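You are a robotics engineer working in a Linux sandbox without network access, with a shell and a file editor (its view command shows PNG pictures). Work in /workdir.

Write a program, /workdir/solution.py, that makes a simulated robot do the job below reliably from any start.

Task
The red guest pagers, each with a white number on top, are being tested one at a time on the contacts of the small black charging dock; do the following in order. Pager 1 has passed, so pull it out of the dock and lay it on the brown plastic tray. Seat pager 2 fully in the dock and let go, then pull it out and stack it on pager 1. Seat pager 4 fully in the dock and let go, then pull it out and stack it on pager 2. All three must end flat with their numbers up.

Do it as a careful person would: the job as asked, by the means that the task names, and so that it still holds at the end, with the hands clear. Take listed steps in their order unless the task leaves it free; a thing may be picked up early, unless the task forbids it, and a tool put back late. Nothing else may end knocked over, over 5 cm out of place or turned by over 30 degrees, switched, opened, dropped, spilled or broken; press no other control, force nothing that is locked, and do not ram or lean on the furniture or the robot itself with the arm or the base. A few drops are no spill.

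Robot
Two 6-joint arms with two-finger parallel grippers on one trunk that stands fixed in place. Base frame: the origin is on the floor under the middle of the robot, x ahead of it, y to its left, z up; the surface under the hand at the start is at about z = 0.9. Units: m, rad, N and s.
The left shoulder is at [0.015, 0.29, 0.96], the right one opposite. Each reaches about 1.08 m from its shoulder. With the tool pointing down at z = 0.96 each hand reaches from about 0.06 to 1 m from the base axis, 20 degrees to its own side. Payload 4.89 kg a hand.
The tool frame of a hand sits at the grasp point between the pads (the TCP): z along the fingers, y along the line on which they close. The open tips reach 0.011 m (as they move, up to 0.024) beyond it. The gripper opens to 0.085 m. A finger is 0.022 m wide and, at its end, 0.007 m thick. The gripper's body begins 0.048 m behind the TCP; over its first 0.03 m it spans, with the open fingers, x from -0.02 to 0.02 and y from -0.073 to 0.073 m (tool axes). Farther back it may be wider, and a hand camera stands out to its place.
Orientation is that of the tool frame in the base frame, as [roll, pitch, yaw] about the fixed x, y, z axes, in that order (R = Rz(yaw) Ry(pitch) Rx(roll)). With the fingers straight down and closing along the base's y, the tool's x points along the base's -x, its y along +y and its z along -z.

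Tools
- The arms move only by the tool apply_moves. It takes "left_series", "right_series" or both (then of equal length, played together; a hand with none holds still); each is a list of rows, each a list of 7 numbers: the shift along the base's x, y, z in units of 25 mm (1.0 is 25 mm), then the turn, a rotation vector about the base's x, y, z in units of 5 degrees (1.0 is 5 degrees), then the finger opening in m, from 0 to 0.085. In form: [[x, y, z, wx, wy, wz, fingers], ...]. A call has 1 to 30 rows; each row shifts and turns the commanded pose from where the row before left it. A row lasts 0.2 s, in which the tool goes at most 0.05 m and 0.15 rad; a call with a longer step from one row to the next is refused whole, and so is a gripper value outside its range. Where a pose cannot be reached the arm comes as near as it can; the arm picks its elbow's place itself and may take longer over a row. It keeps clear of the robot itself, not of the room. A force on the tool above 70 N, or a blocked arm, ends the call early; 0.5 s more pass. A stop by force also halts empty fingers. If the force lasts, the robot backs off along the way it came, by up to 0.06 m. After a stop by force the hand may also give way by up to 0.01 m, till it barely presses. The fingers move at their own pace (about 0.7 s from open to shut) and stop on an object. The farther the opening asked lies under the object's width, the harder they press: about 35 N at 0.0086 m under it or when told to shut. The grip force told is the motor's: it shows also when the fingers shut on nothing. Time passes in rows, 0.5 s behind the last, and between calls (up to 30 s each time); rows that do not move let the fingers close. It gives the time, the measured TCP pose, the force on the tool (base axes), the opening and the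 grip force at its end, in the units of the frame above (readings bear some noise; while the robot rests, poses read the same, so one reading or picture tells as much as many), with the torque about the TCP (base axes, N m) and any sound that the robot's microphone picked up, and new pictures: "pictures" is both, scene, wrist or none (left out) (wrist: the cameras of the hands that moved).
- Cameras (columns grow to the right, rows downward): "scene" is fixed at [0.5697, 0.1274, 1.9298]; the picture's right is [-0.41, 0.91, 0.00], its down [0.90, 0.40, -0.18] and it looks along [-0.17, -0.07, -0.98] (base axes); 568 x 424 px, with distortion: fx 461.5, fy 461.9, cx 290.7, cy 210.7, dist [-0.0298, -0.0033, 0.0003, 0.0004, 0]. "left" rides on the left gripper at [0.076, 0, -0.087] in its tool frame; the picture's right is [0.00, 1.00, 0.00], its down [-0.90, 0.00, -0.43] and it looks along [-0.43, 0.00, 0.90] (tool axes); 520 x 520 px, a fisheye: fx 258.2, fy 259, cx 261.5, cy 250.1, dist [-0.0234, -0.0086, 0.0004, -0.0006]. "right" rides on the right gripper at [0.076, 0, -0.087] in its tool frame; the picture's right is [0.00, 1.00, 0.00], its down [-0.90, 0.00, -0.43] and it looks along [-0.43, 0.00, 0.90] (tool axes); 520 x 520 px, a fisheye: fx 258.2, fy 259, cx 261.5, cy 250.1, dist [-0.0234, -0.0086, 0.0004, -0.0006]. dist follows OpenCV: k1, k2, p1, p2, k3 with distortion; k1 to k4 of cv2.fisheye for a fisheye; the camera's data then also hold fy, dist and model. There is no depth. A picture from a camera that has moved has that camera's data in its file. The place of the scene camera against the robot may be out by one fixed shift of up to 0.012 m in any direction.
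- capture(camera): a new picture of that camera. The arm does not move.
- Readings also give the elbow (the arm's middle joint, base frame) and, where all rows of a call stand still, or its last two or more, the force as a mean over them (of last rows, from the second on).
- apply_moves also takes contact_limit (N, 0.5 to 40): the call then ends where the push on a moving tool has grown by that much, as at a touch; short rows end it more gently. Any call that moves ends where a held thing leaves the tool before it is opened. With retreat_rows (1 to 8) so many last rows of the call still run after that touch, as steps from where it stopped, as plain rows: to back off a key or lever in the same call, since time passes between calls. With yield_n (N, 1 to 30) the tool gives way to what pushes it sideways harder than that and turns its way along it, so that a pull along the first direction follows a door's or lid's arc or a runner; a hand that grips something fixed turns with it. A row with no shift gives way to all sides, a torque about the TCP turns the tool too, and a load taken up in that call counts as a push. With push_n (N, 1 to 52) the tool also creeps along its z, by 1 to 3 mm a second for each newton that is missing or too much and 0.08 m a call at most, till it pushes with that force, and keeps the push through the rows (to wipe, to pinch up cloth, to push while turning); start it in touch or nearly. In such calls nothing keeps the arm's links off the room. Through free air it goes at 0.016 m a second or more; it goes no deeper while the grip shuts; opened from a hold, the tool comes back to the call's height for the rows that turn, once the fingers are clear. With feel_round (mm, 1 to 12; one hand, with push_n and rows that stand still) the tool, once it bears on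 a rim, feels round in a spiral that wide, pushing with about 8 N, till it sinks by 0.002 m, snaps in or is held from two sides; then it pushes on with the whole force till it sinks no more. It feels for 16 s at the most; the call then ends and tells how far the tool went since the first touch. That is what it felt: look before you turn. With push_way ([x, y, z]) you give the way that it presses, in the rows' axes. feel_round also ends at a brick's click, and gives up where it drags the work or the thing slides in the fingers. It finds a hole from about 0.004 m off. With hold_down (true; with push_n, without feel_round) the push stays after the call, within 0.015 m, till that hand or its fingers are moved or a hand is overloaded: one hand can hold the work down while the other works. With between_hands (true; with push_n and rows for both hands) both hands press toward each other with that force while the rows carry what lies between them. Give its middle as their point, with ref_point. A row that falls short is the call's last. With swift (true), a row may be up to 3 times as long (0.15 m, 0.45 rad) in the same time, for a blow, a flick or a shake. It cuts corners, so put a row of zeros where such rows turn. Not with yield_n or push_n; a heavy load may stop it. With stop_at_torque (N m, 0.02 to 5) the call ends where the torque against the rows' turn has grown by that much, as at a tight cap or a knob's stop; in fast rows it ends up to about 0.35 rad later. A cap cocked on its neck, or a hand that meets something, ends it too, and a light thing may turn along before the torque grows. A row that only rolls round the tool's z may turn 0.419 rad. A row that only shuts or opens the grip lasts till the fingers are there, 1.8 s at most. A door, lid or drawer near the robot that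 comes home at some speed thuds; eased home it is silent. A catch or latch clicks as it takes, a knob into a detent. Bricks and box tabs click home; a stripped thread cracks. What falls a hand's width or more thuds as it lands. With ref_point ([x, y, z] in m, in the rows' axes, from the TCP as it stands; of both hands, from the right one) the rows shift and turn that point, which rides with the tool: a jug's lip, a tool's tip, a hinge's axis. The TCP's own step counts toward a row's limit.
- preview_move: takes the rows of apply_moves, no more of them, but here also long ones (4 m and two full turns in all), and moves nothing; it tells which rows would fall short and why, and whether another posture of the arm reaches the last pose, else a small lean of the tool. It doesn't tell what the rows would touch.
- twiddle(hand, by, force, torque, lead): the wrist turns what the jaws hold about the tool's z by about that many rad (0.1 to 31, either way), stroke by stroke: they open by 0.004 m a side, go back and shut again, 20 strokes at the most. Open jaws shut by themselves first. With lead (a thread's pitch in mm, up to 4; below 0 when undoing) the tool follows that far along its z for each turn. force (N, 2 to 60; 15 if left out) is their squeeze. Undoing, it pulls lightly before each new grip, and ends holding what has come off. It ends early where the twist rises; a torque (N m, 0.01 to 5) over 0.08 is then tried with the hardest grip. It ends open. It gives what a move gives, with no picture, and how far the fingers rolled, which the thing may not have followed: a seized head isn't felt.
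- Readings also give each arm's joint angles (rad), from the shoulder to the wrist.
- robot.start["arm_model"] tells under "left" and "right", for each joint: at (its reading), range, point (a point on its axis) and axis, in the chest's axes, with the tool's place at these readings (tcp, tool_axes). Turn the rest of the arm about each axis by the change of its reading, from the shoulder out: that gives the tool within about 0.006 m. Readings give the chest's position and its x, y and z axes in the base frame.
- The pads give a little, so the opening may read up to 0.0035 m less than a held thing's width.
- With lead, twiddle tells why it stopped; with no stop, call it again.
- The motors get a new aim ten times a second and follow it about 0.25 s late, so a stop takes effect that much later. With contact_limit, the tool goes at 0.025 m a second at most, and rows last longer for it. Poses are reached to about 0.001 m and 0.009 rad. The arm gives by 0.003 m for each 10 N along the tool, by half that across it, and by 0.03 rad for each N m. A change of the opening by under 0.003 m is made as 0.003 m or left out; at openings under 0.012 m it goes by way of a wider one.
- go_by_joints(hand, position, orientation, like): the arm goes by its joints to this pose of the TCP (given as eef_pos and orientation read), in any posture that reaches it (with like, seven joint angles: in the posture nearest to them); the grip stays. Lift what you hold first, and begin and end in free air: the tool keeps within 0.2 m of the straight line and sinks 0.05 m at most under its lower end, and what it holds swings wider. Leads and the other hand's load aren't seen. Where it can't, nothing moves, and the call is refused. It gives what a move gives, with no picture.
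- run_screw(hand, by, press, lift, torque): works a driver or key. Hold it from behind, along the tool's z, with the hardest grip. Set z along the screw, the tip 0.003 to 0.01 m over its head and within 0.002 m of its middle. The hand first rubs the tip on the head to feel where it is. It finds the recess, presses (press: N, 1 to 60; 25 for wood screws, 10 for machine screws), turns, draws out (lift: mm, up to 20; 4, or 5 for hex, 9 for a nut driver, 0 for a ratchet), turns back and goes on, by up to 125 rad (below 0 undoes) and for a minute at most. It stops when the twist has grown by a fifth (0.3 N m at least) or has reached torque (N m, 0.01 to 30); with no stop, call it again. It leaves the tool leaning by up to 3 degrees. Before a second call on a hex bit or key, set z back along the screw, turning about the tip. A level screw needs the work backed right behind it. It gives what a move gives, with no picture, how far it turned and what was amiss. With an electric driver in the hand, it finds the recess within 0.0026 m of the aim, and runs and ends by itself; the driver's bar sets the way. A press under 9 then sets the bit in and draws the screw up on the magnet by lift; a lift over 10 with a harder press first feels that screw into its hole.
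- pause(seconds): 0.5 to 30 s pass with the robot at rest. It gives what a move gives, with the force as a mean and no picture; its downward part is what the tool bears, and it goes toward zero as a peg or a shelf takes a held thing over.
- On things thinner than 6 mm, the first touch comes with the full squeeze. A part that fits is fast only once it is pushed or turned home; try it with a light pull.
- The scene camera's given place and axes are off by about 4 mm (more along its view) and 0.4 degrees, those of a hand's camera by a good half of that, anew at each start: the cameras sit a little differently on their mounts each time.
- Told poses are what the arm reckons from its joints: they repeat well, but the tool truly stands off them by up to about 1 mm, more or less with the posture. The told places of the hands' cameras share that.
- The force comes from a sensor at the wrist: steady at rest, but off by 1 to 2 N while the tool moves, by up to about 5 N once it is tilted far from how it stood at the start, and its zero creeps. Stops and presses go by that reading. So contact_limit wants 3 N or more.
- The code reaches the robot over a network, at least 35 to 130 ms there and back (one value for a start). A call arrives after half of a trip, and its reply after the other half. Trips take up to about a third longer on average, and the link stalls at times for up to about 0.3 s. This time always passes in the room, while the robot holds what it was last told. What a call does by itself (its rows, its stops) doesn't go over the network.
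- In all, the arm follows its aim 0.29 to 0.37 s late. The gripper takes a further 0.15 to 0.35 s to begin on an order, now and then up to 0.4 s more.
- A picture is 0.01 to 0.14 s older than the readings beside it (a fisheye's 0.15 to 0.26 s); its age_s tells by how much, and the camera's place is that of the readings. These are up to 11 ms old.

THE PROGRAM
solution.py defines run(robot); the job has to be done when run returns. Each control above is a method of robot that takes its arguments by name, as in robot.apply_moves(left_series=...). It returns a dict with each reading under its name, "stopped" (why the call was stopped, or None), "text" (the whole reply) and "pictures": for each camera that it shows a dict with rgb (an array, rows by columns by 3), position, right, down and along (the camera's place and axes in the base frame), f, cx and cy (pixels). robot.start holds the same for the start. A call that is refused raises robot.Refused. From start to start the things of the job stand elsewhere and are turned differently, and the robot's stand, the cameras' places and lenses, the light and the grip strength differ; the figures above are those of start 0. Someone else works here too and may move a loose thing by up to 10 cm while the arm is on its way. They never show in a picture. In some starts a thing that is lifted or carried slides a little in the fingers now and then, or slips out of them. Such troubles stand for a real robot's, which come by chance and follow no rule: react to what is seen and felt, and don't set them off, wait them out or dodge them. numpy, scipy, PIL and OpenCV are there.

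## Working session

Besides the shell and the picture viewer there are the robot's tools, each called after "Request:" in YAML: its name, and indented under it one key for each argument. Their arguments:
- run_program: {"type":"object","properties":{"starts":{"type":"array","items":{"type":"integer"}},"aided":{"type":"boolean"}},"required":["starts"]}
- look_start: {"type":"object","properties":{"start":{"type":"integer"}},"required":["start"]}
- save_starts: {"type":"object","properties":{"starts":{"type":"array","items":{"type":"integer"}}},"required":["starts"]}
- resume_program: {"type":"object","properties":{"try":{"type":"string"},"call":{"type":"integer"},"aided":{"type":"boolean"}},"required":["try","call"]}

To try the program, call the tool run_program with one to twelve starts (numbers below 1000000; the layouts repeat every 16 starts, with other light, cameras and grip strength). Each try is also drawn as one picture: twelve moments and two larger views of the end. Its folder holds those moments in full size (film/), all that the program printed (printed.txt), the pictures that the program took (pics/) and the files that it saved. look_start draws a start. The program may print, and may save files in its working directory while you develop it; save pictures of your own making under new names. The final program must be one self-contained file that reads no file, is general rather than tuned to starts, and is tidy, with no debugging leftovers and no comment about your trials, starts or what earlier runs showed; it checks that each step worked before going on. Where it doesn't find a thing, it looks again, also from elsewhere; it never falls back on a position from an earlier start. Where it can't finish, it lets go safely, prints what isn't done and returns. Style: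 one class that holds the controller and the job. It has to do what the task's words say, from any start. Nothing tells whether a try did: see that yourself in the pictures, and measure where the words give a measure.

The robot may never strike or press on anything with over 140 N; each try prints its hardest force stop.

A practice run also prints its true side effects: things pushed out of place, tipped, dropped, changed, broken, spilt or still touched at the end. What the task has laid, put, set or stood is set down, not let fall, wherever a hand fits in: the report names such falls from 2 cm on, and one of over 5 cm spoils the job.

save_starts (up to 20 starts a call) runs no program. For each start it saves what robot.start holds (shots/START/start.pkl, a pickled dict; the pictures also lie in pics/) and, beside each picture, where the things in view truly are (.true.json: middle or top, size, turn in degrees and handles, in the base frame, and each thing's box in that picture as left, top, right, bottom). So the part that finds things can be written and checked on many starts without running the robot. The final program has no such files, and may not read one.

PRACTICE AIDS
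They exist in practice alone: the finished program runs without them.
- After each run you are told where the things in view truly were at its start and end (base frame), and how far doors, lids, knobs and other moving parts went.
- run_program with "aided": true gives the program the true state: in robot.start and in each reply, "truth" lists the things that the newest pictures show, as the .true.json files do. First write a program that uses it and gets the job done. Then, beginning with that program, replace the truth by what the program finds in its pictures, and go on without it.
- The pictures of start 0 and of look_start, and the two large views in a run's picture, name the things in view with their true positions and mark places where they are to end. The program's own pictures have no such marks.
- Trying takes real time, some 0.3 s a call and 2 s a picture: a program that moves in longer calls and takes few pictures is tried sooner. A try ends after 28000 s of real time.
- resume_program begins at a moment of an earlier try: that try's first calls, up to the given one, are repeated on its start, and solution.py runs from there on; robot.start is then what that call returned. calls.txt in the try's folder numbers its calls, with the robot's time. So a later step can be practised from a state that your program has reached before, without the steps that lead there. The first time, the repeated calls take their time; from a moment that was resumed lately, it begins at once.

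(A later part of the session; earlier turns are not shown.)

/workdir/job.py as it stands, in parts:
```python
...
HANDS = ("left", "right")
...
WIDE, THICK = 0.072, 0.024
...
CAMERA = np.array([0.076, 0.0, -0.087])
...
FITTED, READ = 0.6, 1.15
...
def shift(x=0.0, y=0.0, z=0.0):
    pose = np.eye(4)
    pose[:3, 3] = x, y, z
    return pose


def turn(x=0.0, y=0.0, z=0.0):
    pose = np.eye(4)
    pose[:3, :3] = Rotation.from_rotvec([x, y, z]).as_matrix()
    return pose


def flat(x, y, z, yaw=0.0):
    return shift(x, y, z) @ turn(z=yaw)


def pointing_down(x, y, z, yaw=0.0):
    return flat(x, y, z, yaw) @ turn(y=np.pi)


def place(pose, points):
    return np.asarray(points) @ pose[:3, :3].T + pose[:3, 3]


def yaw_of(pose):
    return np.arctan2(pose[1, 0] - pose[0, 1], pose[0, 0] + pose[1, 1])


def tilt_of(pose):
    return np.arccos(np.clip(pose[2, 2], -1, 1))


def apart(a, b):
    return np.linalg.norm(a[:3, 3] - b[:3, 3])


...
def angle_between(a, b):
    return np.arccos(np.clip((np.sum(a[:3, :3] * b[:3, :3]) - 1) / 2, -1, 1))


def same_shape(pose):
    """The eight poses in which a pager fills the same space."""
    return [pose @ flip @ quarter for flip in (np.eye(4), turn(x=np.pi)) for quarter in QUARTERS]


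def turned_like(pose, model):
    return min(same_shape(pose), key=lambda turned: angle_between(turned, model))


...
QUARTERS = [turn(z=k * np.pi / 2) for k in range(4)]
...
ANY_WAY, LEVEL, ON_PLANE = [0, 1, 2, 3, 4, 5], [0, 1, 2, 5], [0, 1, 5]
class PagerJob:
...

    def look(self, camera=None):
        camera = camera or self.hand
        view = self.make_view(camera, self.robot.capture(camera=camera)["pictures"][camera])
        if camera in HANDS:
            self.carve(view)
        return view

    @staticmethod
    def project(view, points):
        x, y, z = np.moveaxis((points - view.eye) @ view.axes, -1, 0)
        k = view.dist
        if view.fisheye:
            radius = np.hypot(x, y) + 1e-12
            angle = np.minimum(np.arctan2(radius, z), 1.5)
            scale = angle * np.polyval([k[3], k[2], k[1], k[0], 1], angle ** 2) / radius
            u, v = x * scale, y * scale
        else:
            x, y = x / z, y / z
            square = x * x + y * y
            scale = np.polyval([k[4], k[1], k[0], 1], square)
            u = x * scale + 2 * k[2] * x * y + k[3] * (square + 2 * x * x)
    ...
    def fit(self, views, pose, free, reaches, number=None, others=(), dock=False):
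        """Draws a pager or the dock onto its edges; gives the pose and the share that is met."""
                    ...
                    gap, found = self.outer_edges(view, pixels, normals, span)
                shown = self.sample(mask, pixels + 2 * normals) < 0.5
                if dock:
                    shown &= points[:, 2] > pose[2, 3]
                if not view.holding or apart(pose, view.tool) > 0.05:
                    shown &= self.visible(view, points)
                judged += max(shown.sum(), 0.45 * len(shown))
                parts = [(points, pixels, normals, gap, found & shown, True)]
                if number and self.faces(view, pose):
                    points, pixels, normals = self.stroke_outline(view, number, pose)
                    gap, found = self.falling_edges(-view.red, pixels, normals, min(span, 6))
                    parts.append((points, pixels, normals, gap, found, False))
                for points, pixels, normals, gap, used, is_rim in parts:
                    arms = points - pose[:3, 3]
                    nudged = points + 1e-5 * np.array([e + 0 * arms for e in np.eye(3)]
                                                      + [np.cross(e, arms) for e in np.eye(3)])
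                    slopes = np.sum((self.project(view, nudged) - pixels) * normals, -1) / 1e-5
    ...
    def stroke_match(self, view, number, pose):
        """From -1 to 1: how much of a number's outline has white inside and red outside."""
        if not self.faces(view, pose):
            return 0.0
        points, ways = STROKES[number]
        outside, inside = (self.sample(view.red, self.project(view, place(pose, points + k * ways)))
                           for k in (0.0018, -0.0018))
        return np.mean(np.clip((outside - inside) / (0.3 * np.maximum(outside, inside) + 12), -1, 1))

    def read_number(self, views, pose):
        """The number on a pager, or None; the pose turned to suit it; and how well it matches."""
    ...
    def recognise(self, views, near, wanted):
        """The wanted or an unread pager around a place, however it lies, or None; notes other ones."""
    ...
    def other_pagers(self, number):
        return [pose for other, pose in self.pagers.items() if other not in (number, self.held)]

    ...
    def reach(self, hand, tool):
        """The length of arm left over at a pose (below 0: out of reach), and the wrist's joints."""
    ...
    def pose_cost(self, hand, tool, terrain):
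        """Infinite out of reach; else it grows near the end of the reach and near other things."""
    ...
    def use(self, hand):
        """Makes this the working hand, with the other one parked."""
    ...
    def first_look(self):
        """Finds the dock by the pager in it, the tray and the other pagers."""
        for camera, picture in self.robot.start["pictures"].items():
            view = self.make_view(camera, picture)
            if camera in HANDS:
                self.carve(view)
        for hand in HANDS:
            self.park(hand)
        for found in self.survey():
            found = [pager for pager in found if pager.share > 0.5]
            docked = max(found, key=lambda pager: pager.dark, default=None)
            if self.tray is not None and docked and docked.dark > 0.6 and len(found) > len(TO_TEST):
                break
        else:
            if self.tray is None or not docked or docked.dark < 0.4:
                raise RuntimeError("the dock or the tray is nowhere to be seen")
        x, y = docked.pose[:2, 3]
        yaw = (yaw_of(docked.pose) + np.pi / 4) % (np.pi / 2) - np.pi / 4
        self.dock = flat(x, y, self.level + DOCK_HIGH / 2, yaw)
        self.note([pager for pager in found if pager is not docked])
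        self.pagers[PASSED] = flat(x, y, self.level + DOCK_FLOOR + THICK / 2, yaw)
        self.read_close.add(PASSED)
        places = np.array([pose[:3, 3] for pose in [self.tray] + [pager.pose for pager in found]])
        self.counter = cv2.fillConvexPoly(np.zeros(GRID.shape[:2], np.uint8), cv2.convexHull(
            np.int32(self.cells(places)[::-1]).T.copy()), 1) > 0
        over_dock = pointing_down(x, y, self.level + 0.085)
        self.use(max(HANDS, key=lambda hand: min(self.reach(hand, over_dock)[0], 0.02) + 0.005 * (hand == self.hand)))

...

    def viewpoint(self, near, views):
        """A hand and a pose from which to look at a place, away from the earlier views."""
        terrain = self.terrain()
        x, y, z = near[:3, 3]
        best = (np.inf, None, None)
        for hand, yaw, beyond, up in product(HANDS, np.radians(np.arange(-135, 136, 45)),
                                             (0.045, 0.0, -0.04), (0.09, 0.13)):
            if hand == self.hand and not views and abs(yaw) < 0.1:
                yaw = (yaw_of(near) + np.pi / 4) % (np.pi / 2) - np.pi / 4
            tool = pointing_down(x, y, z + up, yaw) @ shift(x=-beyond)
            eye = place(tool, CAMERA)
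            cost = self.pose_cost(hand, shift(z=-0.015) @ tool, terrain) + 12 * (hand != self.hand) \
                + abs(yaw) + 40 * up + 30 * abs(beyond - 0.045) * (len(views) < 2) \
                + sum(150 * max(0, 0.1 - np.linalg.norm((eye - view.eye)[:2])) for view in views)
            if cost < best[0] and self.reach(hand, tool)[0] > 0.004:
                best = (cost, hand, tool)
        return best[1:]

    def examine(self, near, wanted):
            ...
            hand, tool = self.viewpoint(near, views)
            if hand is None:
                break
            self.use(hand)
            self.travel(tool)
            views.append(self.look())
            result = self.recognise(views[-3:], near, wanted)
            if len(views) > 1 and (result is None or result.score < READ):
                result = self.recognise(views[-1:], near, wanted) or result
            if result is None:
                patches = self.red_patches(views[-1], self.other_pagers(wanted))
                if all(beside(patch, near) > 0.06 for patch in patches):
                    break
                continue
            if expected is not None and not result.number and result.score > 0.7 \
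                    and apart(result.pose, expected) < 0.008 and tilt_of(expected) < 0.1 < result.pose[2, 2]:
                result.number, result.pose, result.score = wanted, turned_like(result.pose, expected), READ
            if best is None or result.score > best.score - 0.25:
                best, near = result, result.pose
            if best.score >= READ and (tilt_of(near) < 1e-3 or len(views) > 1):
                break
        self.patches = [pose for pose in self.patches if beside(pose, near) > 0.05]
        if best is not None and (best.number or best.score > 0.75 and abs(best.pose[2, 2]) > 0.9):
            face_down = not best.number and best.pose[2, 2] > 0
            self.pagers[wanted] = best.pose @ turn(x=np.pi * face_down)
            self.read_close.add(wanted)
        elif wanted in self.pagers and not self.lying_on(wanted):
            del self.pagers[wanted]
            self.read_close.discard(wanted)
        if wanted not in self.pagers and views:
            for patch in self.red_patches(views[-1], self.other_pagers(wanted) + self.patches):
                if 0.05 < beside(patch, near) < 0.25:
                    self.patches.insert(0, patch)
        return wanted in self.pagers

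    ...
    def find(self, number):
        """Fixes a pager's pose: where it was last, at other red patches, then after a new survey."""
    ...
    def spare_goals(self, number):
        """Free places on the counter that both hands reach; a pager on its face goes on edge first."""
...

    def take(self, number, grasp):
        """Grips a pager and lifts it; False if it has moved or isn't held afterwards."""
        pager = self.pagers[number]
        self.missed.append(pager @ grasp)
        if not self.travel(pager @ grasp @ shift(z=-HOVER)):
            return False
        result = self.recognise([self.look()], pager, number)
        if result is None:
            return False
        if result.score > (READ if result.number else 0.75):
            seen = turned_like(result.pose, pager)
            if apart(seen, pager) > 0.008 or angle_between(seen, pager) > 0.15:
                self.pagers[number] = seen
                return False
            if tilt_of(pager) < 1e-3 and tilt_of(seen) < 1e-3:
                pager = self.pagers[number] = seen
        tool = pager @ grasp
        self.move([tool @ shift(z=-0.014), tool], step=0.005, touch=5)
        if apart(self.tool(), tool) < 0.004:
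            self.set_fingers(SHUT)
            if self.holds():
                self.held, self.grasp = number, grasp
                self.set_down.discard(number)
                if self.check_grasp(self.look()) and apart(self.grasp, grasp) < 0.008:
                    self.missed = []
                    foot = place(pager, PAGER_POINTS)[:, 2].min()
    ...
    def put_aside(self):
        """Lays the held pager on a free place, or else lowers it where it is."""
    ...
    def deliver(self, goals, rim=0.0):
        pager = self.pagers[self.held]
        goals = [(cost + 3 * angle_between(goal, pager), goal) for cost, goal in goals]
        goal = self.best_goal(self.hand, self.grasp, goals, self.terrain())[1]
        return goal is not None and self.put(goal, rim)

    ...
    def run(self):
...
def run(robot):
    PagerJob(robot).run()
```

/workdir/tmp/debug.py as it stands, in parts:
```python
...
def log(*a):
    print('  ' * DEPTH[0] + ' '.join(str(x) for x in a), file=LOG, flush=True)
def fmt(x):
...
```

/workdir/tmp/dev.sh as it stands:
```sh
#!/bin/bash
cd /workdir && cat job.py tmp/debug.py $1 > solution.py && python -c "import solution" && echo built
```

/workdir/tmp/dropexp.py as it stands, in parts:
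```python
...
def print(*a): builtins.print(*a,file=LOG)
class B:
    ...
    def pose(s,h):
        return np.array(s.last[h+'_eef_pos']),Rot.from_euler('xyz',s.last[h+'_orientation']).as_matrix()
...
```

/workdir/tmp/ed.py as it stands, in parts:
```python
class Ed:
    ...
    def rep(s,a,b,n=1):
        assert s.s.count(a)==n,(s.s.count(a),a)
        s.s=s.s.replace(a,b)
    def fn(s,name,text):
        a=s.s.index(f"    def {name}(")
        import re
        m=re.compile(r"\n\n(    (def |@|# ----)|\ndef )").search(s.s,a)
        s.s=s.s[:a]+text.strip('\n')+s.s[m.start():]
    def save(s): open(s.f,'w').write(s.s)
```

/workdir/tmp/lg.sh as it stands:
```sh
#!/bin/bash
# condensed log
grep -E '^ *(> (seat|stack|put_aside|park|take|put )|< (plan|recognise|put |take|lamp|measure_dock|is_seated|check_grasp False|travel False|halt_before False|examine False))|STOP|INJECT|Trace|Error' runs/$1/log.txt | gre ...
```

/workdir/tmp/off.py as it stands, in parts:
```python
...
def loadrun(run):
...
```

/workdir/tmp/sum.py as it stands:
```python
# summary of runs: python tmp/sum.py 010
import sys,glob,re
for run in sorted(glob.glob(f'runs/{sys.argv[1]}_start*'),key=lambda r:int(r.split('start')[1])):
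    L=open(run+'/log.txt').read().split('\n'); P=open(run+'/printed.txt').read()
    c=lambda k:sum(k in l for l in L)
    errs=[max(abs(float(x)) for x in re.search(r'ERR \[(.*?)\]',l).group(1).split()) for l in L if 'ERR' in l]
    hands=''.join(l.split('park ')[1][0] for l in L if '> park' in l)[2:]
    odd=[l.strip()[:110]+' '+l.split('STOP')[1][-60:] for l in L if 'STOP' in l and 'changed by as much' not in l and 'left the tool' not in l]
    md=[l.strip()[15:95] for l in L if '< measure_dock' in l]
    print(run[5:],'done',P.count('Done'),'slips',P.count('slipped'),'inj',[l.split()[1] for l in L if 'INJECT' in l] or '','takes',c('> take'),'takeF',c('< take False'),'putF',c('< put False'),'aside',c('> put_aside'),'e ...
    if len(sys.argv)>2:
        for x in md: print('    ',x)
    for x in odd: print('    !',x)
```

View /workdir/tmp/m.png

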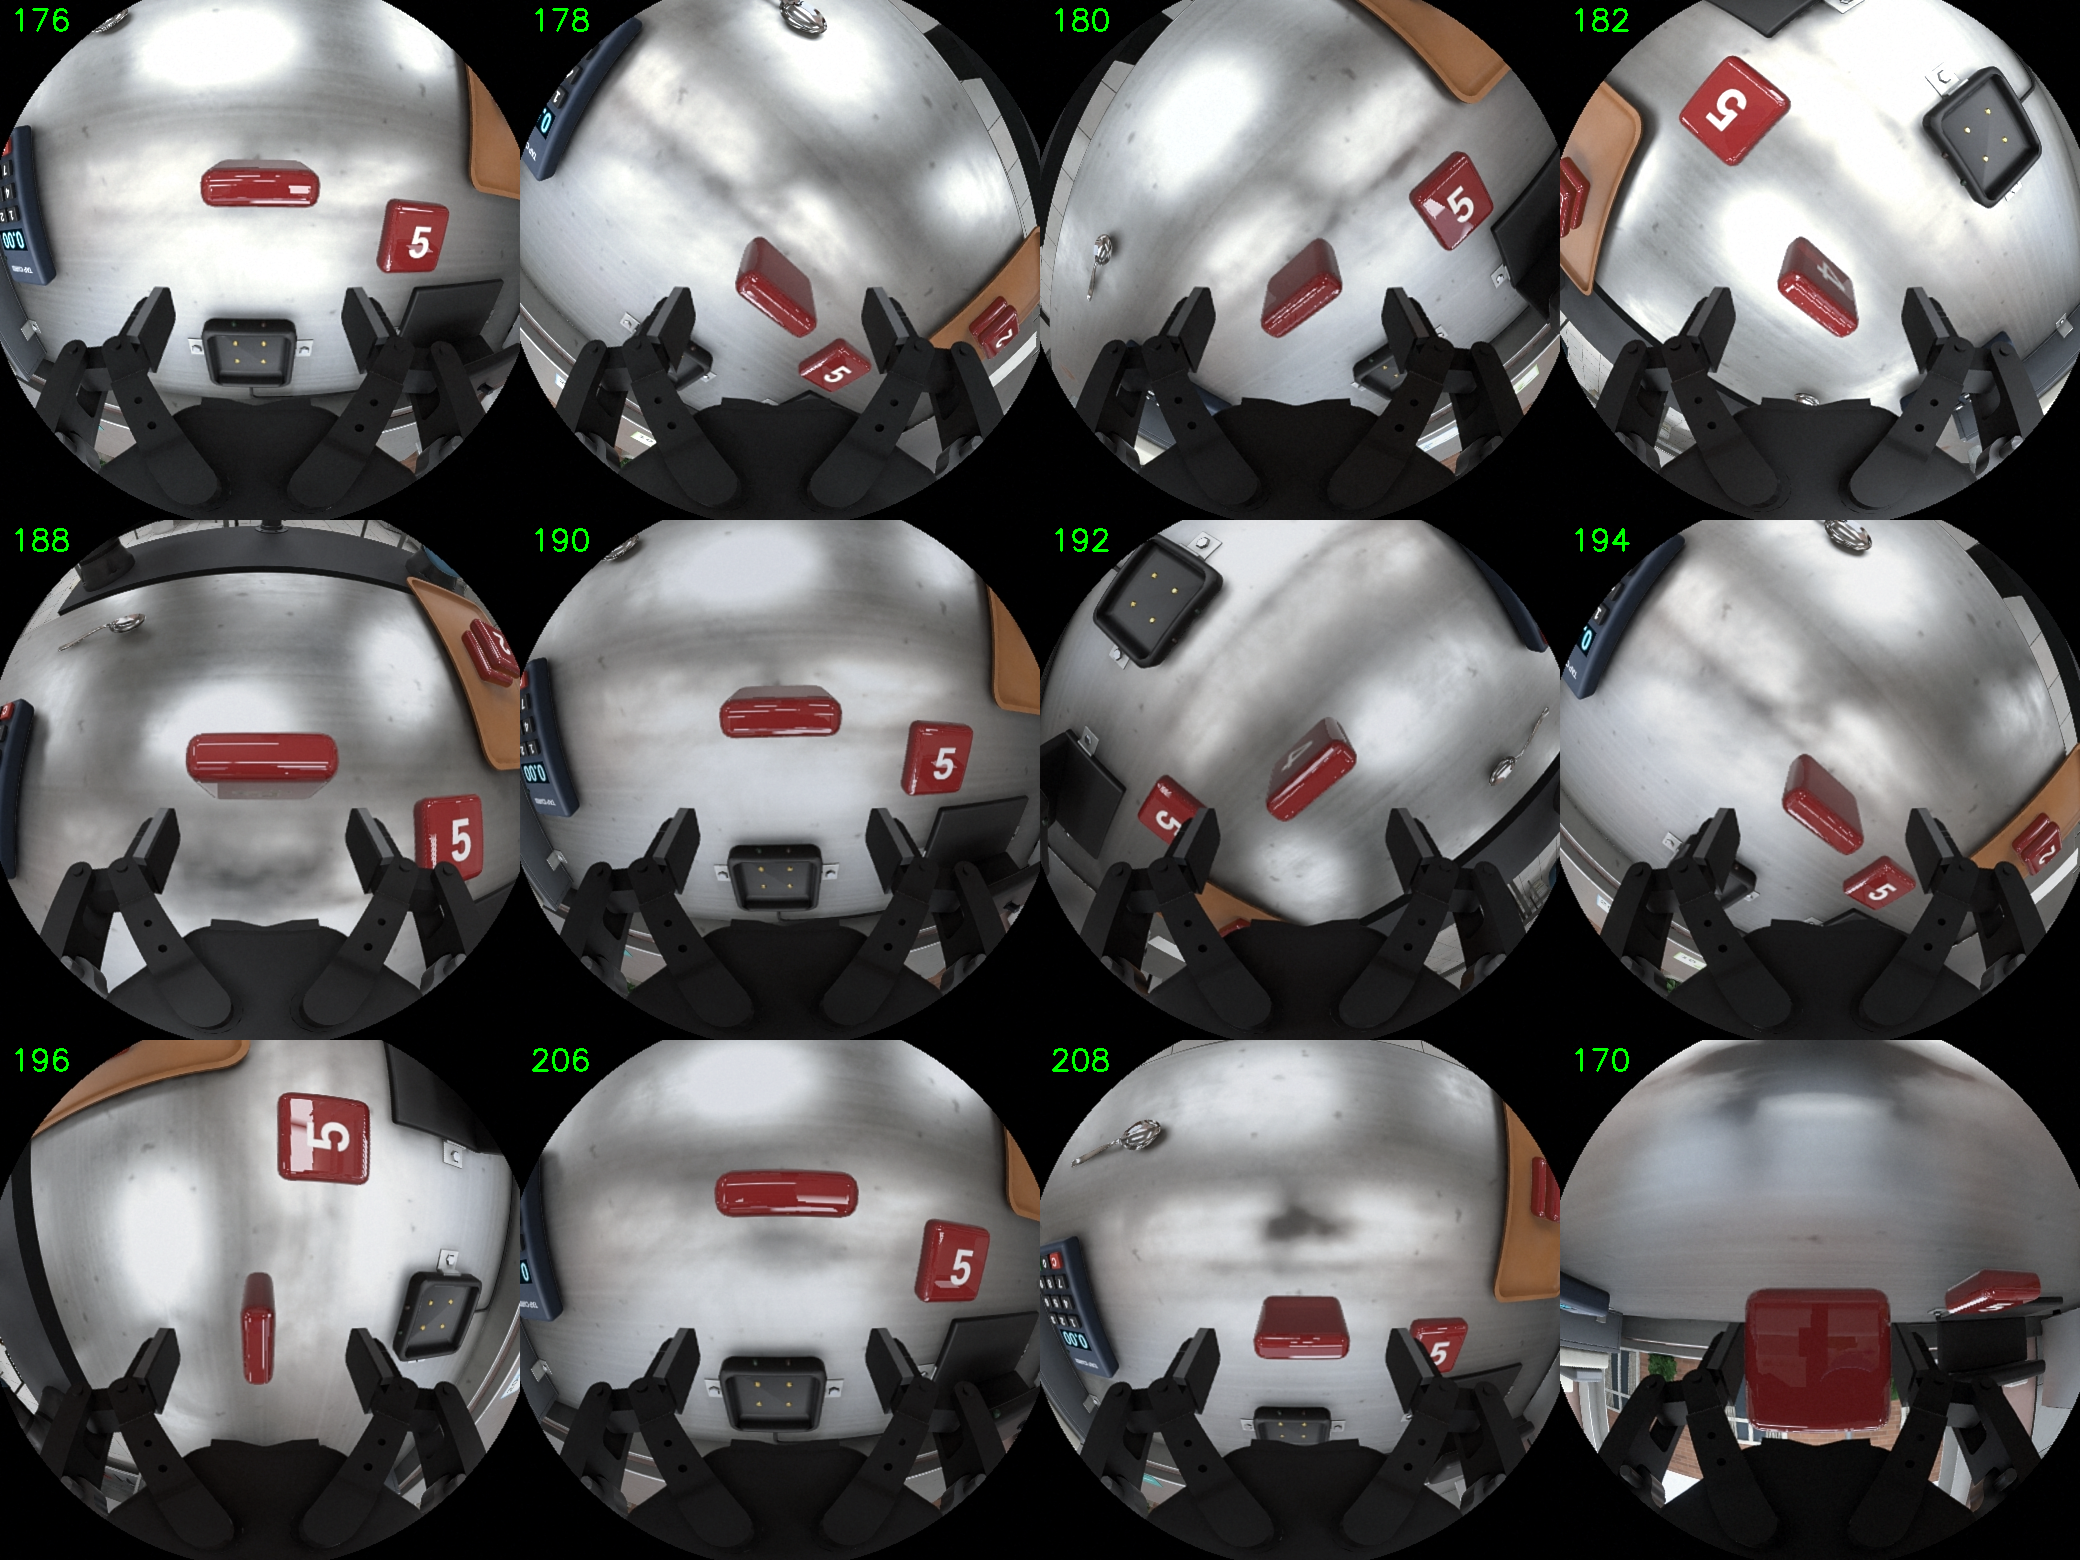

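```bash
cd /workdir && cat tmp/ed.py; cp job.py tmp/job_v3.py; cat > tmp/e1.py <<'E'
import sys; sys.path.insert(0,'tmp')
from ed import Ed
e=Ed('job.py')
e.rep('''    @staticmethod
    def faces(view, pose):
        to_eye = view.eye - place(pose, [0, 0, THICK / 2])
        return to_eye @ pose[:3, 2] > 0.3 * np.linalg.norm(to_eye)

''','')
e.rep('''def same_shape(pose):''','''def facing(pose, eye):
    """1 if a pager's number squarely faces the eye, -1 if its underside does, 0 if it is seen edge-on."""
    x, y, z = place(np.linalg.inv(pose), eye)
    z -= np.clip(z, -THICK / 2, THICK / 2)
    return z / np.linalg.norm([x, y, z])


def same_shape(pose):''')
e.rep("if number and self.faces(view, pose):","if number and facing(pose, view.eye) > 0.3:")
e.rep("if not self.faces(view, pose):","if facing(pose, view.eye) <= 0.3:")
e.fn('viewpoint','''    def viewpoint(self, near, views):
        """A hand and a pose from which to look at a pager's face, away from the earlier views."""
        terrain = self.terrain()
        x, y, z = near[:3, 3]
        yaws = least_yaw(near) + np.radians(np.arange(-135, 136, 45))
        best = (np.inf, None, None)
        for hand, yaw, beyond, up in product(HANDS, yaws, (0.045, 0.0, -0.04, -0.065), (0.09, 0.13)):
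            tool = pointing_down(x, y, z + up, yaw) @ shift(x=-beyond)
            eye = place(tool, CAMERA)
            cost = self.pose_cost(hand, shift(z=-0.015) @ tool, terrain) + 12 * (hand != self.hand) \\
                + abs(yaw) + 40 * up + 30 * abs(beyond - 0.045) * (len(views) < 2) \\
                + 40 * max(0, 0.6 - abs(facing(near, eye))) \\
                + sum(150 * max(0, 0.1 - np.linalg.norm((eye - view.eye)[:2])) for view in views)
            if cost < best[0] and self.reach(hand, tool)[0] > 0.004:
                best = (cost, hand, tool)
        return best[1:]
''')
e.rep('''def tilt_of(pose):''','''def least_yaw(pose):
    """The smallest yaw that lines up with the sides of a square thing."""
    return (yaw_of(pose) + np.pi / 4) % (np.pi / 2) - np.pi / 4


def tilt_of(pose):''')
e.rep("yaw = (yaw_of(docked.pose) + np.pi / 4) % (np.pi / 2) - np.pi / 4","yaw = least_yaw(docked.pose)")
e.rep('''                result = self.recognise(views[-1:], near, wanted) or result
''','''                alone = self.recognise(views[-1:], near, wanted)
                if result is None or (alone and alone.number):
                    result = alone
''')
e.rep('''        if best is not None and (best.number or best.score > 0.75 and abs(best.pose[2, 2]) > 0.9):
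            face_down = not best.number and best.pose[2, 2] > 0
            self.pagers[wanted] = best.pose @ turn(x=np.pi * face_down)
            self.read_close.add(wanted)
''','''        seen_face = max((facing(best.pose, view.eye) for view in views), key=abs) if best else 0
        if best and (best.number or (best.score > FITTED and abs(seen_face) > 0.45)):
            bare_face_seen = not best.number and seen_face > 0
            self.pagers[wanted] = best.pose @ turn(x=np.pi * bare_face_seen)
            self.read_close.add(wanted)
''')
e.rep('''        result = self.recognise([self.look()], pager, number)
        if result is None:
            return False
        if result.score > (READ if result.number else 0.75):
            seen = turned_like(result.pose, pager)
            if apart(seen, pager) > 0.008 or angle_between(seen, pager) > 0.15:
                self.pagers[number] = seen
                return False
            if tilt_of(pager) < 1e-3 and tilt_of(seen) < 1e-3:
                pager = self.pagers[number] = seen
        tool = pager @ grasp
''','''        if not self.still_there(number):
            return False
        pager = self.pagers[number]
        tool = pager @ grasp
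''')
e.rep('''    def take(self, number, grasp):''','''    def still_there(self, number):
        """Looks whether a pager lies as it did, and updates its pose."""
        pager, view = self.pagers[number], self.look()
        if tilt_of(pager) > 1e-3:
            seen, share = self.fit([view], pager, ON_PLANE, (.004, .002, .0015), others=self.other_pagers(number))
            if share > 0.45 and apart(seen, pager) < 0.004:
                return True
        result = self.recognise([view], pager, number)
        if result is None:
            return False
        if result.score < (READ if result.number else 0.75):
            return True
        seen = turned_like(result.pose, pager)
        moved = apart(seen, pager) > 0.008 or angle_between(seen, pager) > 0.15
        if moved or max(tilt_of(pager), tilt_of(seen)) < 1e-3:
            self.pagers[number] = seen
        return not moved

    def take(self, number, grasp):''')
e.save()
E
python tmp/e1.py; cat > tmp/t1.py <<'E'
from off import *
j,M,view=loadrun('011_start11')
P=flat(.619,-.029,.936,np.pi/2)@turn(x=np.pi/2)
for c in (176,178,180,182,188,190,192,194,196,206,208):
    v=view(c); s,sh=j.fit([v],P,ON_PLANE,(.004,.002,.0015)); n=j.read_number([v],P)
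    print(c,round(facing(P,v.eye),2),round(sh,2),round(apart(s,P),4),n[0],round(n[2],2),round(max(j.stroke_match(v,4,t) for t in same_shape(P)),2))
E
python tmp/t1.py
```

```text
class Ed:
    def __init__(s,f): s.f=f; s.s=open(f).read()
    def rep(s,a,b,n=1):
        assert s.s.count(a)==n,(s.s.count(a),a)
        s.s=s.s.replace(a,b)
    def fn(s,name,text):
        a=s.s.index(f"    def {name}(")
        import re
        m=re.compile(r"\n\n(    (def |@|# ----)|\ndef )").search(s.s,a)
        s.s=s.s[:a]+text.strip('\n')+s.s[m.start():]
    def save(s): open(s.f,'w').write(s.s)
176 -0.1 0.73 0.0007 None 0.0 0.0
178 -0.34 0.64 0.0026 None 0.0 0.0
180 -0.33 0.49 0.0008 None 0.0 0.0
182 0.34 0.65 0.0039 None 0.0 0.15
188 0.16 0.62 0.0003 None 0.0 0.0
190 -0.13 0.69 0.0003 None 0.0 0.0
192 0.25 0.54 0.0006 None 0.0 0.0
194 -0.33 0.6 0.001 None 0.0 0.01
196 0.0 0.68 0.0016 None 0.0 0.0
206 0.0 1.0 0.0009 None 0.0 0.0
208 -0.5 1.0 0.0012 None 0.0 0.02
```

```bash
cd /workdir && cat > tmp/main_flip.py <<'E'
import os
def MAIN(job):
    rng = np.random.default_rng(int.from_bytes(os.urandom(4), 'little'))
    leans = [a for a in range(-180, 180, 10) if not 60 < abs(a) < 120]
    def upset(number, times):
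        for k in range(times):
            for attempt in range(5):
                job.find(number)
                spots = {tuple(g[:2, 3]) for c, g in job.spare_goals(number)}
                rests = [shift(z=WIDE / 2) @ turn(x=np.pi / 2) @ q for q in QUARTERS] if k == 0 else [shift(z=THICK / 2) @ turn(x=np.pi)]
                off = rng.uniform(0, 30)
                goals = [(rng.uniform(0, 25), flat(x, y, job.level, yaw) @ r) for x, y in spots for yaw in np.radians(np.arange(0, 360, 30) + off) for r in rests]
                plan = job.plan(number, goals, leans)
                if plan.grasp is None: break
                job.use(plan.hand)
                if job.take(number, plan.grasp) and job.deliver(goals):
                    break
                if job.held: job.put_aside()
        p = job.pagers[number]
        log('INJECT upset', number, times, fmt(p))
        job.pagers[number] = flat(*(p[:2, 3] + rng.uniform(-.02, .02, 2)), job.level + THICK / 2, rng.uniform(0, 6))
        job.set_down.discard(number); job.read_close.discard(number)
    seat = job.seat
    times = list(rng.permutation([1, 2]))
    def seat2(number):
        upset(number, times.pop()); seat(number)
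    job.seat = seat2
    job.run()
E
tmp/dev.sh tmp/main_flip.py
```

```text
built
```

Request:
run_program:
  starts: [3,11,8,5]
  aided: true

```text
start 3: the program ran to its end; ended at 461 s after 249 calls; force stops 0; side effects: none; picture: runs/012_start3/film.png
truly, at the start (base frame, m): guest pager middle [0.718, 0.01, 0.921], turned 90.0 degrees; order tray top [0.474, 0.374, 0.903], turned -1.0 degrees; guest pager middle [0.332, 0.068, 0.912], turned 161.0 degrees; pager dock top [0.718, 0.01, 0.91], turned -90.0 degrees; guest pager middle [0.463, -0.032, 0.912], turned -127.0 degrees; reader one key middle [0.53, -0.253, 0.936], slid to -0.0 (shut 0.0, open 0.004); reader four key middle [0.504, -0.253, 0.936], slid to -0.0 (shut 0.0, open 0.004); reader seven key middle [0.478, -0.253, 0.936], slid to -0.0 (shut 0.0, open 0.004); reader two key middle [0.53, -0.28, 0.936], slid to -0.0 (shut 0.0, open 0.004); reader five key middle [0.504, -0.28, 0.936], slid to -0.0 (shut 0.0, open 0.004); reader clear key middle [0.452, -0.253, 0.936], slid to -0.0 (shut 0.0, open 0.004); reader eight key middle [0.478, -0.28, 0.936], slid to -0.0 (shut 0.0, open 0.004); reader zero key middle [0.452, -0.28, 0.936], slid to -0.0 (shut 0.0, open 0.004); reader three key middle [0.53, -0.307, 0.936], slid to -0.0 (shut 0.0, open 0.004); reader six key middle [0.504, -0.307, 0.936], slid to -0.0 (shut 0.0, open 0.004); card reader middle [0.53, -0.28, 0.916], turned -90.0 degrees
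truly, at the end (base frame, m): guest pager middle [0.464, 0.379, 0.916], turned 90.0 degrees; order tray top [0.474, 0.374, 0.903], turned -1.0 degrees; guest pager middle [0.464, 0.379, 0.94], turned -180.0 degrees; pager dock top [0.718, 0.01, 0.91], turned -90.0 degrees; guest pager middle [0.463, 0.378, 0.964], turned -90.0 degrees; juice key middle [0.562, -0.538, 1.024], slid to -0.0 (shut 0.0, open 0.004); soda key middle [0.562, -0.58, 1.024], slid to -0.0 (shut 0.0, open 0.004); clear key middle [0.562, -0.622, 1.024], slid to -0.0 (shut 0.0, open 0.004); bain marie heat dial middle [0.464, 0.58, 0.95], turned to 270.0 degrees (shut 270.0, open 0.0); pan lid middle [0.637, 0.617, 1.13], turned -90.0 degrees; cash key middle [0.562, -0.664, 1.024], slid to -0.0 (shut 0.0, open 0.004); paper napkin middle [0.348, 0.598, 0.9], its own corners [[0.448, 0.55, 0.9], [0.448, 0.55, 0.901], [0.248, 0.55, 0.9], [0.248, 0.55, 0.9]], 51% lying open; burger key middle [0.61, -0.538, 1.024], slid to -0.0 (shut 0.0, open 0.004); hot dog key middle [0.61, -0.58, 1.024], slid to -0.0 (shut 0.0, open 0.004); ayran key middle [0.61, -0.622, 1.024], slid to -0.0 (shut 0.0, open 0.004); food pan middle [0.637, 0.617, 1.063], turned -90.0 degrees
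truly, parts that move: reader one key slides from 0 (shut) to 4 (open) mm: -0 at the start, -0 to -0 on the way, -0 at the end; reader four key slides from 0 (shut) to 4 (open) mm: -0 at the start, -0 to -0 on the way, -0 at the end; reader seven key slides from 0 (shut) to 4 (open) mm: -0 at the start, -0 to -0 on the way, -0 at the end; reader two key slides from 0 (shut) to 4 (open) mm: -0 at the start, -0 to -0 on the way, -0 at the end; reader five key slides from 0 (shut) to 4 (open) mm: -0 at the start, -0 to -0 on the way, -0 at the end; reader clear key slides from 0 (shut) to 4 (open) mm: -0 at the start, -0 to -0 on the way, -0 at the end; reader eight key slides from 0 (shut) to 4 (open) mm: -0 at the start, -0 to -0 on the way, -0 at the end; reader zero key slides from 0 (shut) to 4 (open) mm: -0 at the start, -0 to -0 on the way, -0 at the end
Done: lay pager 1 on the tray.
Done: seat pager 2 in the dock.
Done: stack pager 2 on pager 1.
Done: seat pager 4 in the dock.
Done: stack pager 4 on pager 2.
time 460.8 calls 249 pics 78

start 11: the program ran to its end; ended at 435 s after 235 calls; force stops 0; side effects: none; picture: runs/012_start11/film.png
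truly, at the start (base frame, m): guest pager middle [0.818, -0.04, 0.921], turned 90.0 degrees; order tray top [0.467, 0.266, 0.903], turned 2.0 degrees; guest pager middle [0.502, 0.003, 0.912], turned -123.0 degrees; pager dock top [0.818, -0.04, 0.91], turned -90.0 degrees; guest pager middle [0.619, -0.098, 0.912], turned -165.0 degrees; order tray middle [0.467, 0.266, 0.907], turned 2.0 degrees; bain marie heat dial middle [0.564, 0.53, 0.95], turned to 270.0 degrees (shut 270.0, open 0.0); checker switch middle [0.811, 0.24, 1.025], turned to -26.0 degrees (shut -26.0, open 26.0); reader clear key middle [0.552, -0.303, 0.936], slid to -0.0 (shut 0.0, open 0.004); reader seven key middle [0.578, -0.303, 0.936], slid to -0.0 (shut 0.0, open 0.004); pan lid middle [0.737, 0.567, 1.13], turned -90.0 degrees; teaspoon middle [0.448, -0.22, 0.907], turned 90.0 degrees; reader four key middle [0.604, -0.303, 0.936], slid to -0.0 (shut 0.0, open 0.004); food pan middle [0.737, 0.567, 1.063], turned -90.0 degrees; reader one key middle [0.63, -0.303, 0.936], slid to -0.0 (shut 0.0, open 0.004); reader zero key middle [0.552, -0.33, 0.936], slid to -0.0 (shut 0.0, open 0.004)
truly, at the end (base frame, m): guest pager middle [0.469, 0.26, 0.916], turned 92.0 degrees; order tray top [0.467, 0.266, 0.903], turned 2.0 degrees; guest pager middle [0.468, 0.259, 0.94], turned -88.0 degrees; pager dock top [0.818, -0.04, 0.91], turned -90.0 degrees; guest pager middle [0.467, 0.259, 0.964], turned 2.0 degrees; paper napkin middle [0.448, 0.548, 0.9], its own corners [[0.548, 0.5, 0.9], [0.548, 0.5, 0.901], [0.348, 0.5, 0.9], [0.348, 0.5, 0.9]], 51% lying open; bain marie heat dial middle [0.564, 0.53, 0.95], turned to 270.0 degrees (shut 270.0, open 0.0)
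truly, parts that move: bain marie heat dial turns from 270 (shut) to 0 (open) degrees: 270 at the start, 270 to 270 on the way, 270 at the end; checker switch turns from -26 (shut) to 26 (open) degrees: -26 at the start, -26 to -26 on the way, -26 at the end; reader clear key slides from 0 (shut) to 4 (open) mm: -0 at the start, -0 to -0 on the way, -0 at the end; reader seven key slides from 0 (shut) to 4 (open) mm: -0 at the start, -0 to -0 on the way, -0 at the end; reader four key slides from 0 (shut) to 4 (open) mm: -0 at the start, -0 to -0 on the way, -0 at the end; reader one key slides from 0 (shut) to 4 (open) mm: -0 at the start, -0 to -0 on the way, -0 at the end; reader zero key slides from 0 (shut) to 4 (open) mm: -0 at the start, -0 to -0 on the way, -0 at the end; reader eight key slides from 0 (shut) to 4 (open) mm: -0 at the start, -0 to -0 on the way, -0 at the end
Done: lay pager 1 on the tray.
Done: seat pager 2 in the dock.
Done: stack pager 2 on pager 1.
Done: seat pager 4 in the dock.
Done: stack pager 4 on pager 2.
time 434.7 calls 235 pics 78

start 8: the program ran to its end; ended at 394 s after 219 calls; force stops 0; side effects: none; picture: runs/012_start8/film.png
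truly, at the start (base frame, m): guest pager middle [0.768, 0.01, 0.921], turned 90.0 degrees; order tray top [0.487, 0.391, 0.903], turned -171.0 degrees; guest pager middle [0.505, 0.089, 0.912], turned 49.0 degrees; pager dock top [0.768, 0.01, 0.91], turned -90.0 degrees; guest pager middle [0.574, -0.094, 0.912], turned 55.0 degrees; teaspoon middle [0.398, -0.17, 0.907], turned 90.0 degrees; reader clear key middle [0.502, -0.253, 0.936], slid to -0.0 (shut 0.0, open 0.004); reader seven key middle [0.528, -0.253, 0.936], slid to -0.0 (shut 0.0, open 0.004); reader four key middle [0.554, -0.253, 0.936], slid to -0.0 (shut 0.0, open 0.004); reader zero key middle [0.502, -0.28, 0.936], slid to -0.0 (shut 0.0, open 0.004); reader eight key middle [0.528, -0.28, 0.936], slid to -0.0 (shut 0.0, open 0.004); reader one key middle [0.58, -0.253, 0.936], slid to -0.0 (shut 0.0, open 0.004); reader five key middle [0.554, -0.28, 0.936], slid to -0.0 (shut 0.0, open 0.004); reader ok key middle [0.502, -0.307, 0.936], slid to -0.0 (shut 0.0, open 0.004); reader two key middle [0.58, -0.28, 0.936], slid to -0.0 (shut 0.0, open 0.004); reader nine key middle [0.528, -0.307, 0.936], slid to -0.0 (shut 0.0, open 0.004)
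truly, at the end (base frame, m): guest pager middle [0.421, 0.367, 0.916], turned 8.0 degrees; order tray top [0.487, 0.391, 0.903], turned -171.0 degrees; guest pager middle [0.422, 0.369, 0.94], turned 8.0 degrees; pager dock top [0.768, 0.01, 0.91], turned -90.0 degrees; guest pager middle [0.422, 0.369, 0.964], turned 98.0 degrees; bain marie heat dial middle [0.514, 0.58, 0.95], turned to 270.0 degrees (shut 270.0, open 0.0); paper napkin middle [0.398, 0.598, 0.9], its own corners [[0.498, 0.55, 0.9], [0.498, 0.55, 0.901], [0.298, 0.55, 0.9], [0.298, 0.55, 0.9]], 51% lying open; juice key middle [0.612, -0.538, 1.024], slid to -0.0 (shut 0.0, open 0.004); soda key middle [0.612, -0.58, 1.024], slid to -0.0 (shut 0.0, open 0.004); clear key middle [0.612, -0.622, 1.024], slid to -0.0 (shut 0.0, open 0.004); cash key middle [0.612, -0.664, 1.024], slid to -0.0 (shut 0.0, open 0.004); pan lid middle [0.687, 0.617, 1.13], turned -90.0 degrees
truly, parts that move: reader clear key slides from 0 (shut) to 4 (open) mm: -0 at the start, -0 to -0 on the way, -0 at the end; reader seven key slides from 0 (shut) to 4 (open) mm: -0 at the start, -0 to -0 on the way, -0 at the end; reader four key slides from 0 (shut) to 4 (open) mm: -0 at the start, -0 to -0 on the way, -0 at the end; reader zero key slides from 0 (shut) to 4 (open) mm: -0 at the start, -0 to -0 on the way, -0 at the end; reader eight key slides from 0 (shut) to 4 (open) mm: -0 at the start, -0 to -0 on the way, -0 at the end; reader one key slides from 0 (shut) to 4 (open) mm: -0 at the start, -0 to -0 on the way, -0 at the end; reader five key slides from 0 (shut) to 4 (open) mm: -0 at the start, -0 to -0 on the way, -0 at the end; reader ok key slides from 0 (shut) to 4 (open) mm: -0 at the start, -0 to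 -0 on the way, -0 at the end
Done: lay pager 1 on the tray.
Done: seat pager 2 in the dock.
Done: stack pager 2 on pager 1.
Done: seat pager 4 in the dock.
Done: stack pager 4 on pager 2.
time 393.8 calls 219 pics 71

start 5: the program ran to its end; ended at 464 s after 261 calls; force stops 0; side effects: none; picture: runs/012_start5/film.png
truly, at the start (base frame, m): guest pager middle [0.768, -0.04, 0.921], turned 90.0 degrees; order tray top [0.495, 0.295, 0.903], turned 164.0 degrees; guest pager middle [0.355, -0.07, 0.912], turned 69.0 degrees; pager dock top [0.768, -0.04, 0.91], turned -90.0 degrees; guest pager middle [0.511, -0.148, 0.912], turned 45.0 degrees; teaspoon middle [0.398, -0.22, 0.907], turned 90.0 degrees; reader clear key middle [0.502, -0.303, 0.936], slid to -0.0 (shut 0.0, open 0.004); reader seven key middle [0.528, -0.303, 0.936], slid to -0.0 (shut 0.0, open 0.004); checker switch middle [0.761, 0.24, 1.025], turned to -26.0 degrees (shut -26.0, open 26.0); reader four key middle [0.554, -0.303, 0.936], slid to -0.0 (shut 0.0, open 0.004); reader zero key middle [0.502, -0.33, 0.936], slid to -0.0 (shut 0.0, open 0.004); order tray middle [0.495, 0.295, 0.907], turned 164.0 degrees; reader eight key middle [0.528, -0.33, 0.936], slid to -0.0 (shut 0.0, open 0.004); reader one key middle [0.58, -0.303, 0.936], slid to -0.0 (shut 0.0, open 0.004); reader five key middle [0.554, -0.33, 0.936], slid to -0.0 (shut 0.0, open 0.004); reader ok key middle [0.502, -0.357, 0.936], slid to -0.0 (shut 0.0, open 0.004)
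truly, at the end (base frame, m): guest pager middle [0.501, 0.289, 0.916], turned 76.0 degrees; order tray top [0.495, 0.295, 0.903], turned 164.0 degrees; guest pager middle [0.5, 0.289, 0.94], turned -104.0 degrees; pager dock top [0.768, -0.04, 0.91], turned -90.0 degrees; guest pager middle [0.5, 0.29, 0.964], turned 76.0 degrees; bain marie heat dial middle [0.514, 0.53, 0.95], turned to 270.0 degrees (shut 270.0, open 0.0); paper napkin middle [0.398, 0.548, 0.9], its own corners [[0.498, 0.5, 0.9], [0.498, 0.5, 0.901], [0.298, 0.5, 0.9], [0.298, 0.5, 0.9]], 51% lying open; juice key middle [0.612, -0.588, 1.024], slid to -0.0 (shut 0.0, open 0.004); soda key middle [0.612, -0.63, 1.024], slid to -0.0 (shut 0.0, open 0.004); pan lid middle [0.687, 0.567, 1.13], turned -90.0 degrees; clear key middle [0.612, -0.672, 1.024], slid to -0.0 (shut 0.0, open 0.004); cash key middle [0.612, -0.714, 1.024], slid to -0.0 (shut 0.0, open 0.004)
truly, parts that move: reader clear key slides from 0 (shut) to 4 (open) mm: -0 at the start, -0 to -0 on the way, -0 at the end; reader seven key slides from 0 (shut) to 4 (open) mm: -0 at the start, -0 to -0 on the way, -0 at the end; checker switch turns from -26 (shut) to 26 (open) degrees: -26 at the start, -26 to -26 on the way, -26 at the end; reader four key slides from 0 (shut) to 4 (open) mm: -0 at the start, -0 to -0 on the way, -0 at the end; reader zero key slides from 0 (shut) to 4 (open) mm: -0 at the start, -0 to -0 on the way, -0 at the end; reader eight key slides from 0 (shut) to 4 (open) mm: -0 at the start, -0 to -0 on the way, -0 at the end; reader one key slides from 0 (shut) to 4 (open) mm: -0 at the start, -0 to -0 on the way, -0 at the end; reader five key slides from 0 (shut) to 4 (open) mm: -0 at the start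, -0 to -0 on the way, -0 at the end
Pager 1 slipped out of the fingers.
Done: lay pager 1 on the tray.
Pager 2 slipped out of the fingers.
Pager 2 slipped out of the fingers.
Done: seat pager 2 in the dock.
Done: stack pager 2 on pager 1.
Done: seat pager 4 in the dock.
Done: stack pager 4 on pager 2.
time 464.1 calls 261 pics 86
```

```bash
cd /workdir && python tmp/sum.py 012; for s in 3 11 8 5; do echo == $s; tmp/lg.sh 012_start$s 130 | grep -E 'INJECT|False|> put |put_aside|> seat|STOP' | head -50; done
```

```text
012_start3 done 5 slips 0 inj ['upset', 'upset'] takes 13 takeF 2 putF 0 aside 3 exF 0 cgF 1 seatF 0 travF 0 parks rl maxerr 4.5 time 460.8 calls 249 pics 78
012_start5 done 5 slips 3 inj ['upset', 'upset'] takes 14 takeF 1 putF 1 aside 3 exF 0 cgF 1 seatF 0 travF 2 parks r maxerr 5.0 time 464.1 calls 261 pics 86
012_start8 done 5 slips 0 inj ['upset', 'upset'] takes 11 takeF 0 putF 0 aside 3 exF 0 cgF 0 seatF 0 travF 0 parks rl maxerr 3.8 time 393.8 calls 219 pics 71
012_start11 done 5 slips 0 inj ['upset', 'upset'] takes 14 takeF 3 putF 0 aside 3 exF 0 cgF 1 seatF 0 travF 0 parks r maxerr 53.0 time 434.7 calls 235 pics 78
== 3
> put P(0.4650 0.3800 0.9160 y90.0 t0.0) 0.010
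> put P(0.4100 0.1200 0.9360 y106.4 t90.0) 0.000
< check_grasp False pager in tool [8.178, 0.0, 14.165] at P(0.4088 0.1223 0.9371 y106.1 t90.4) 
< take False  
> put T(0.4400 0.1200 0.9120 y-180 l0) 0.000
INJECT upset 2 2 T(0.4400 0.1200 0.9120 y-180 l0)
> seat 2
> put_aside
> put P(0.4100 0.1200 0.9360 y-0.0 t90.0)
> put_aside
> put P(0.4100 0.1200 0.9120 y180.0 t0.0)
> put P(0.7180 0.0104 0.9210 y179.9 t0.0) 0.016
> put P(0.4644 0.3793 0.9400 y179.9 t0.0) 0.000
> put P(0.4400 0.0600 0.9360 y-75.9 t90.0) 0.000
INJECT upset 4 1 P(0.4400 0.0600 0.9360 y-75.9 t90.0)
> seat 4
< take False  
> put_aside
> put P(0.4400 0.0600 0.9120 y-90.0 t0.0)
> put P(0.7180 0.0104 0.9210 y-90.1 t0.0) 0.016
> put P(0.4639 0.3789 0.9640 y-90.1 t0.0) 0.000
== 11
> put P(0.4700 0.2600 0.9160 y92.0 t0.0) 0.010
< take False  
> put P(0.5600 0.0000 0.9360 y-100.6 t90.0) 0.000
INJECT upset 2 1 P(0.5600 0.0000 0.9360 y-100.6 t90.0)
> seat 2
< take False  
> put_aside
> put P(0.5600 0.0300 0.9120 y-90.0 t0.0)
> put P(0.8181 -0.0401 0.9210 y-90.2 t0.0) 0.016
> put P(0.4689 0.2606 0.9400 y-88.4 t0.0) 0.000
> put P(0.6500 -0.0300 0.9360 y17.9 t90.0) 0.000
< check_grasp False pager in tool [8.178, -0.0, 14.165] at P(0.6480 -0.0270 0.9353 y18.4 t90.7) 
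< take False  
> put T(0.6800 -0.0300 0.9120 y-159 l0) 0.000
INJECT upset 4 2 T(0.6800 -0.0300 0.9120 y-159 l0)
> seat 4
> put_aside
> put P(0.6500 -0.0300 0.9360 y150.0 t90.0)
> put_aside
> put P(0.6500 -0.0300 0.9120 y0.0 t0.0)
> put P(0.8181 -0.0401 0.9210 y-0.2 t0.0) 0.016
> put P(0.4681 0.2594 0.9640 y1.7 t0.0) 0.000
== 8
> put P(0.4206 0.3666 0.9160 y8.0 t0.0) 0.010
> put P(0.5600 0.0300 0.9360 y39.7 t90.0) 0.000
> put T(0.5600 0.0300 0.9120 y-115 l0) 0.000
INJECT upset 2 2 T(0.5600 0.0300 0.9120 y-115 l0)
> seat 2
> put_aside
> put P(0.5900 0.0300 0.9360 y60.0 t90.0)
> put_aside
> put P(0.5900 0.0300 0.9120 y90.0 t0.0)
> put P(0.7687 0.0104 0.9210 y89.9 t0.0) 0.016
> put P(0.4224 0.3678 0.9400 y7.6 t0.0) 0.000
> put P(0.6200 -0.0300 0.9360 y54.1 t90.0) 0.000
INJECT upset 4 1 P(0.6200 -0.0300 0.9360 y54.1 t90.0)
> seat 4
> put_aside
> put P(0.6200 0.0000 0.9120 y90.0 t0.0)
> put P(0.7687 0.0104 0.9210 y89.9 t0.0) 0.016
> put P(0.4227 0.3686 0.9640 y98.4 t0.0) 0.000
== 5
#22 t=37.2 right rows=28 lim=None -> [0.6804, -0.0201, 0.9744] F [0.4, -0.7, 0.9] o 0.0624 0.0 STOP stopped in row 6 (right hand):
< travel False  
> put P(0.5000 0.2900 0.9160 y76.0 t0.0) 0.010
> put P(0.4700 0.0300 0.9360 y74.0 t90.0) 0.000
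> put T(0.4700 0.0300 0.9120 y-3 l0) 0.000
#71 t=127.2 right rows=18 lim=None -> [0.4722, 0.0286, 0.9564] F [-1.0, -2.0, -0.9] o 0.062 0.1 STOP stopped in row 16 (right hand
< travel False  
< put False  
#89 t=159.2 right rows=6 lim=None -> [0.4743, 0.0536, 0.9634] F [-0.1, -0.5, -0.2] o 0.062 0.1 STOP stopped in row 5 (right hand):
< take False  
> put T(0.4700 0.0000 0.9120 y145 l0) 0.000
INJECT upset 2 2 T(0.4700 0.0000 0.9120 y145 l0)
> seat 2
> put_aside
> put P(0.4700 0.0000 0.9360 y90.0 t90.0)
> put_aside
> put P(0.4700 0.0000 0.9120 y-90.0 t0.0)
> put P(0.7676 -0.0397 0.9210 y-90.1 t0.0) 0.016
> put P(0.5008 0.2901 0.9400 y-104.1 t0.0) 0.000
> put P(0.5300 -0.0900 0.9360 y81.0 t90.0) 0.000
< check_grasp False pager in tool [9.161, 0.588, 12.887] at P(0.5301 -0.0900 0.9592 y80.6 t89.8) 
INJECT upset 4 1 P(0.5300 -0.0900 0.9360 y81.0 t90.0)
> seat 4
> put_aside
> put P(0.5300 -0.0900 0.9120 y90.0 t0.0)
> put P(0.7676 -0.0397 0.9210 y89.9 t0.0) 0.016
> put P(0.5003 0.2900 0.9640 y75.8 t0.0) 0.000
```

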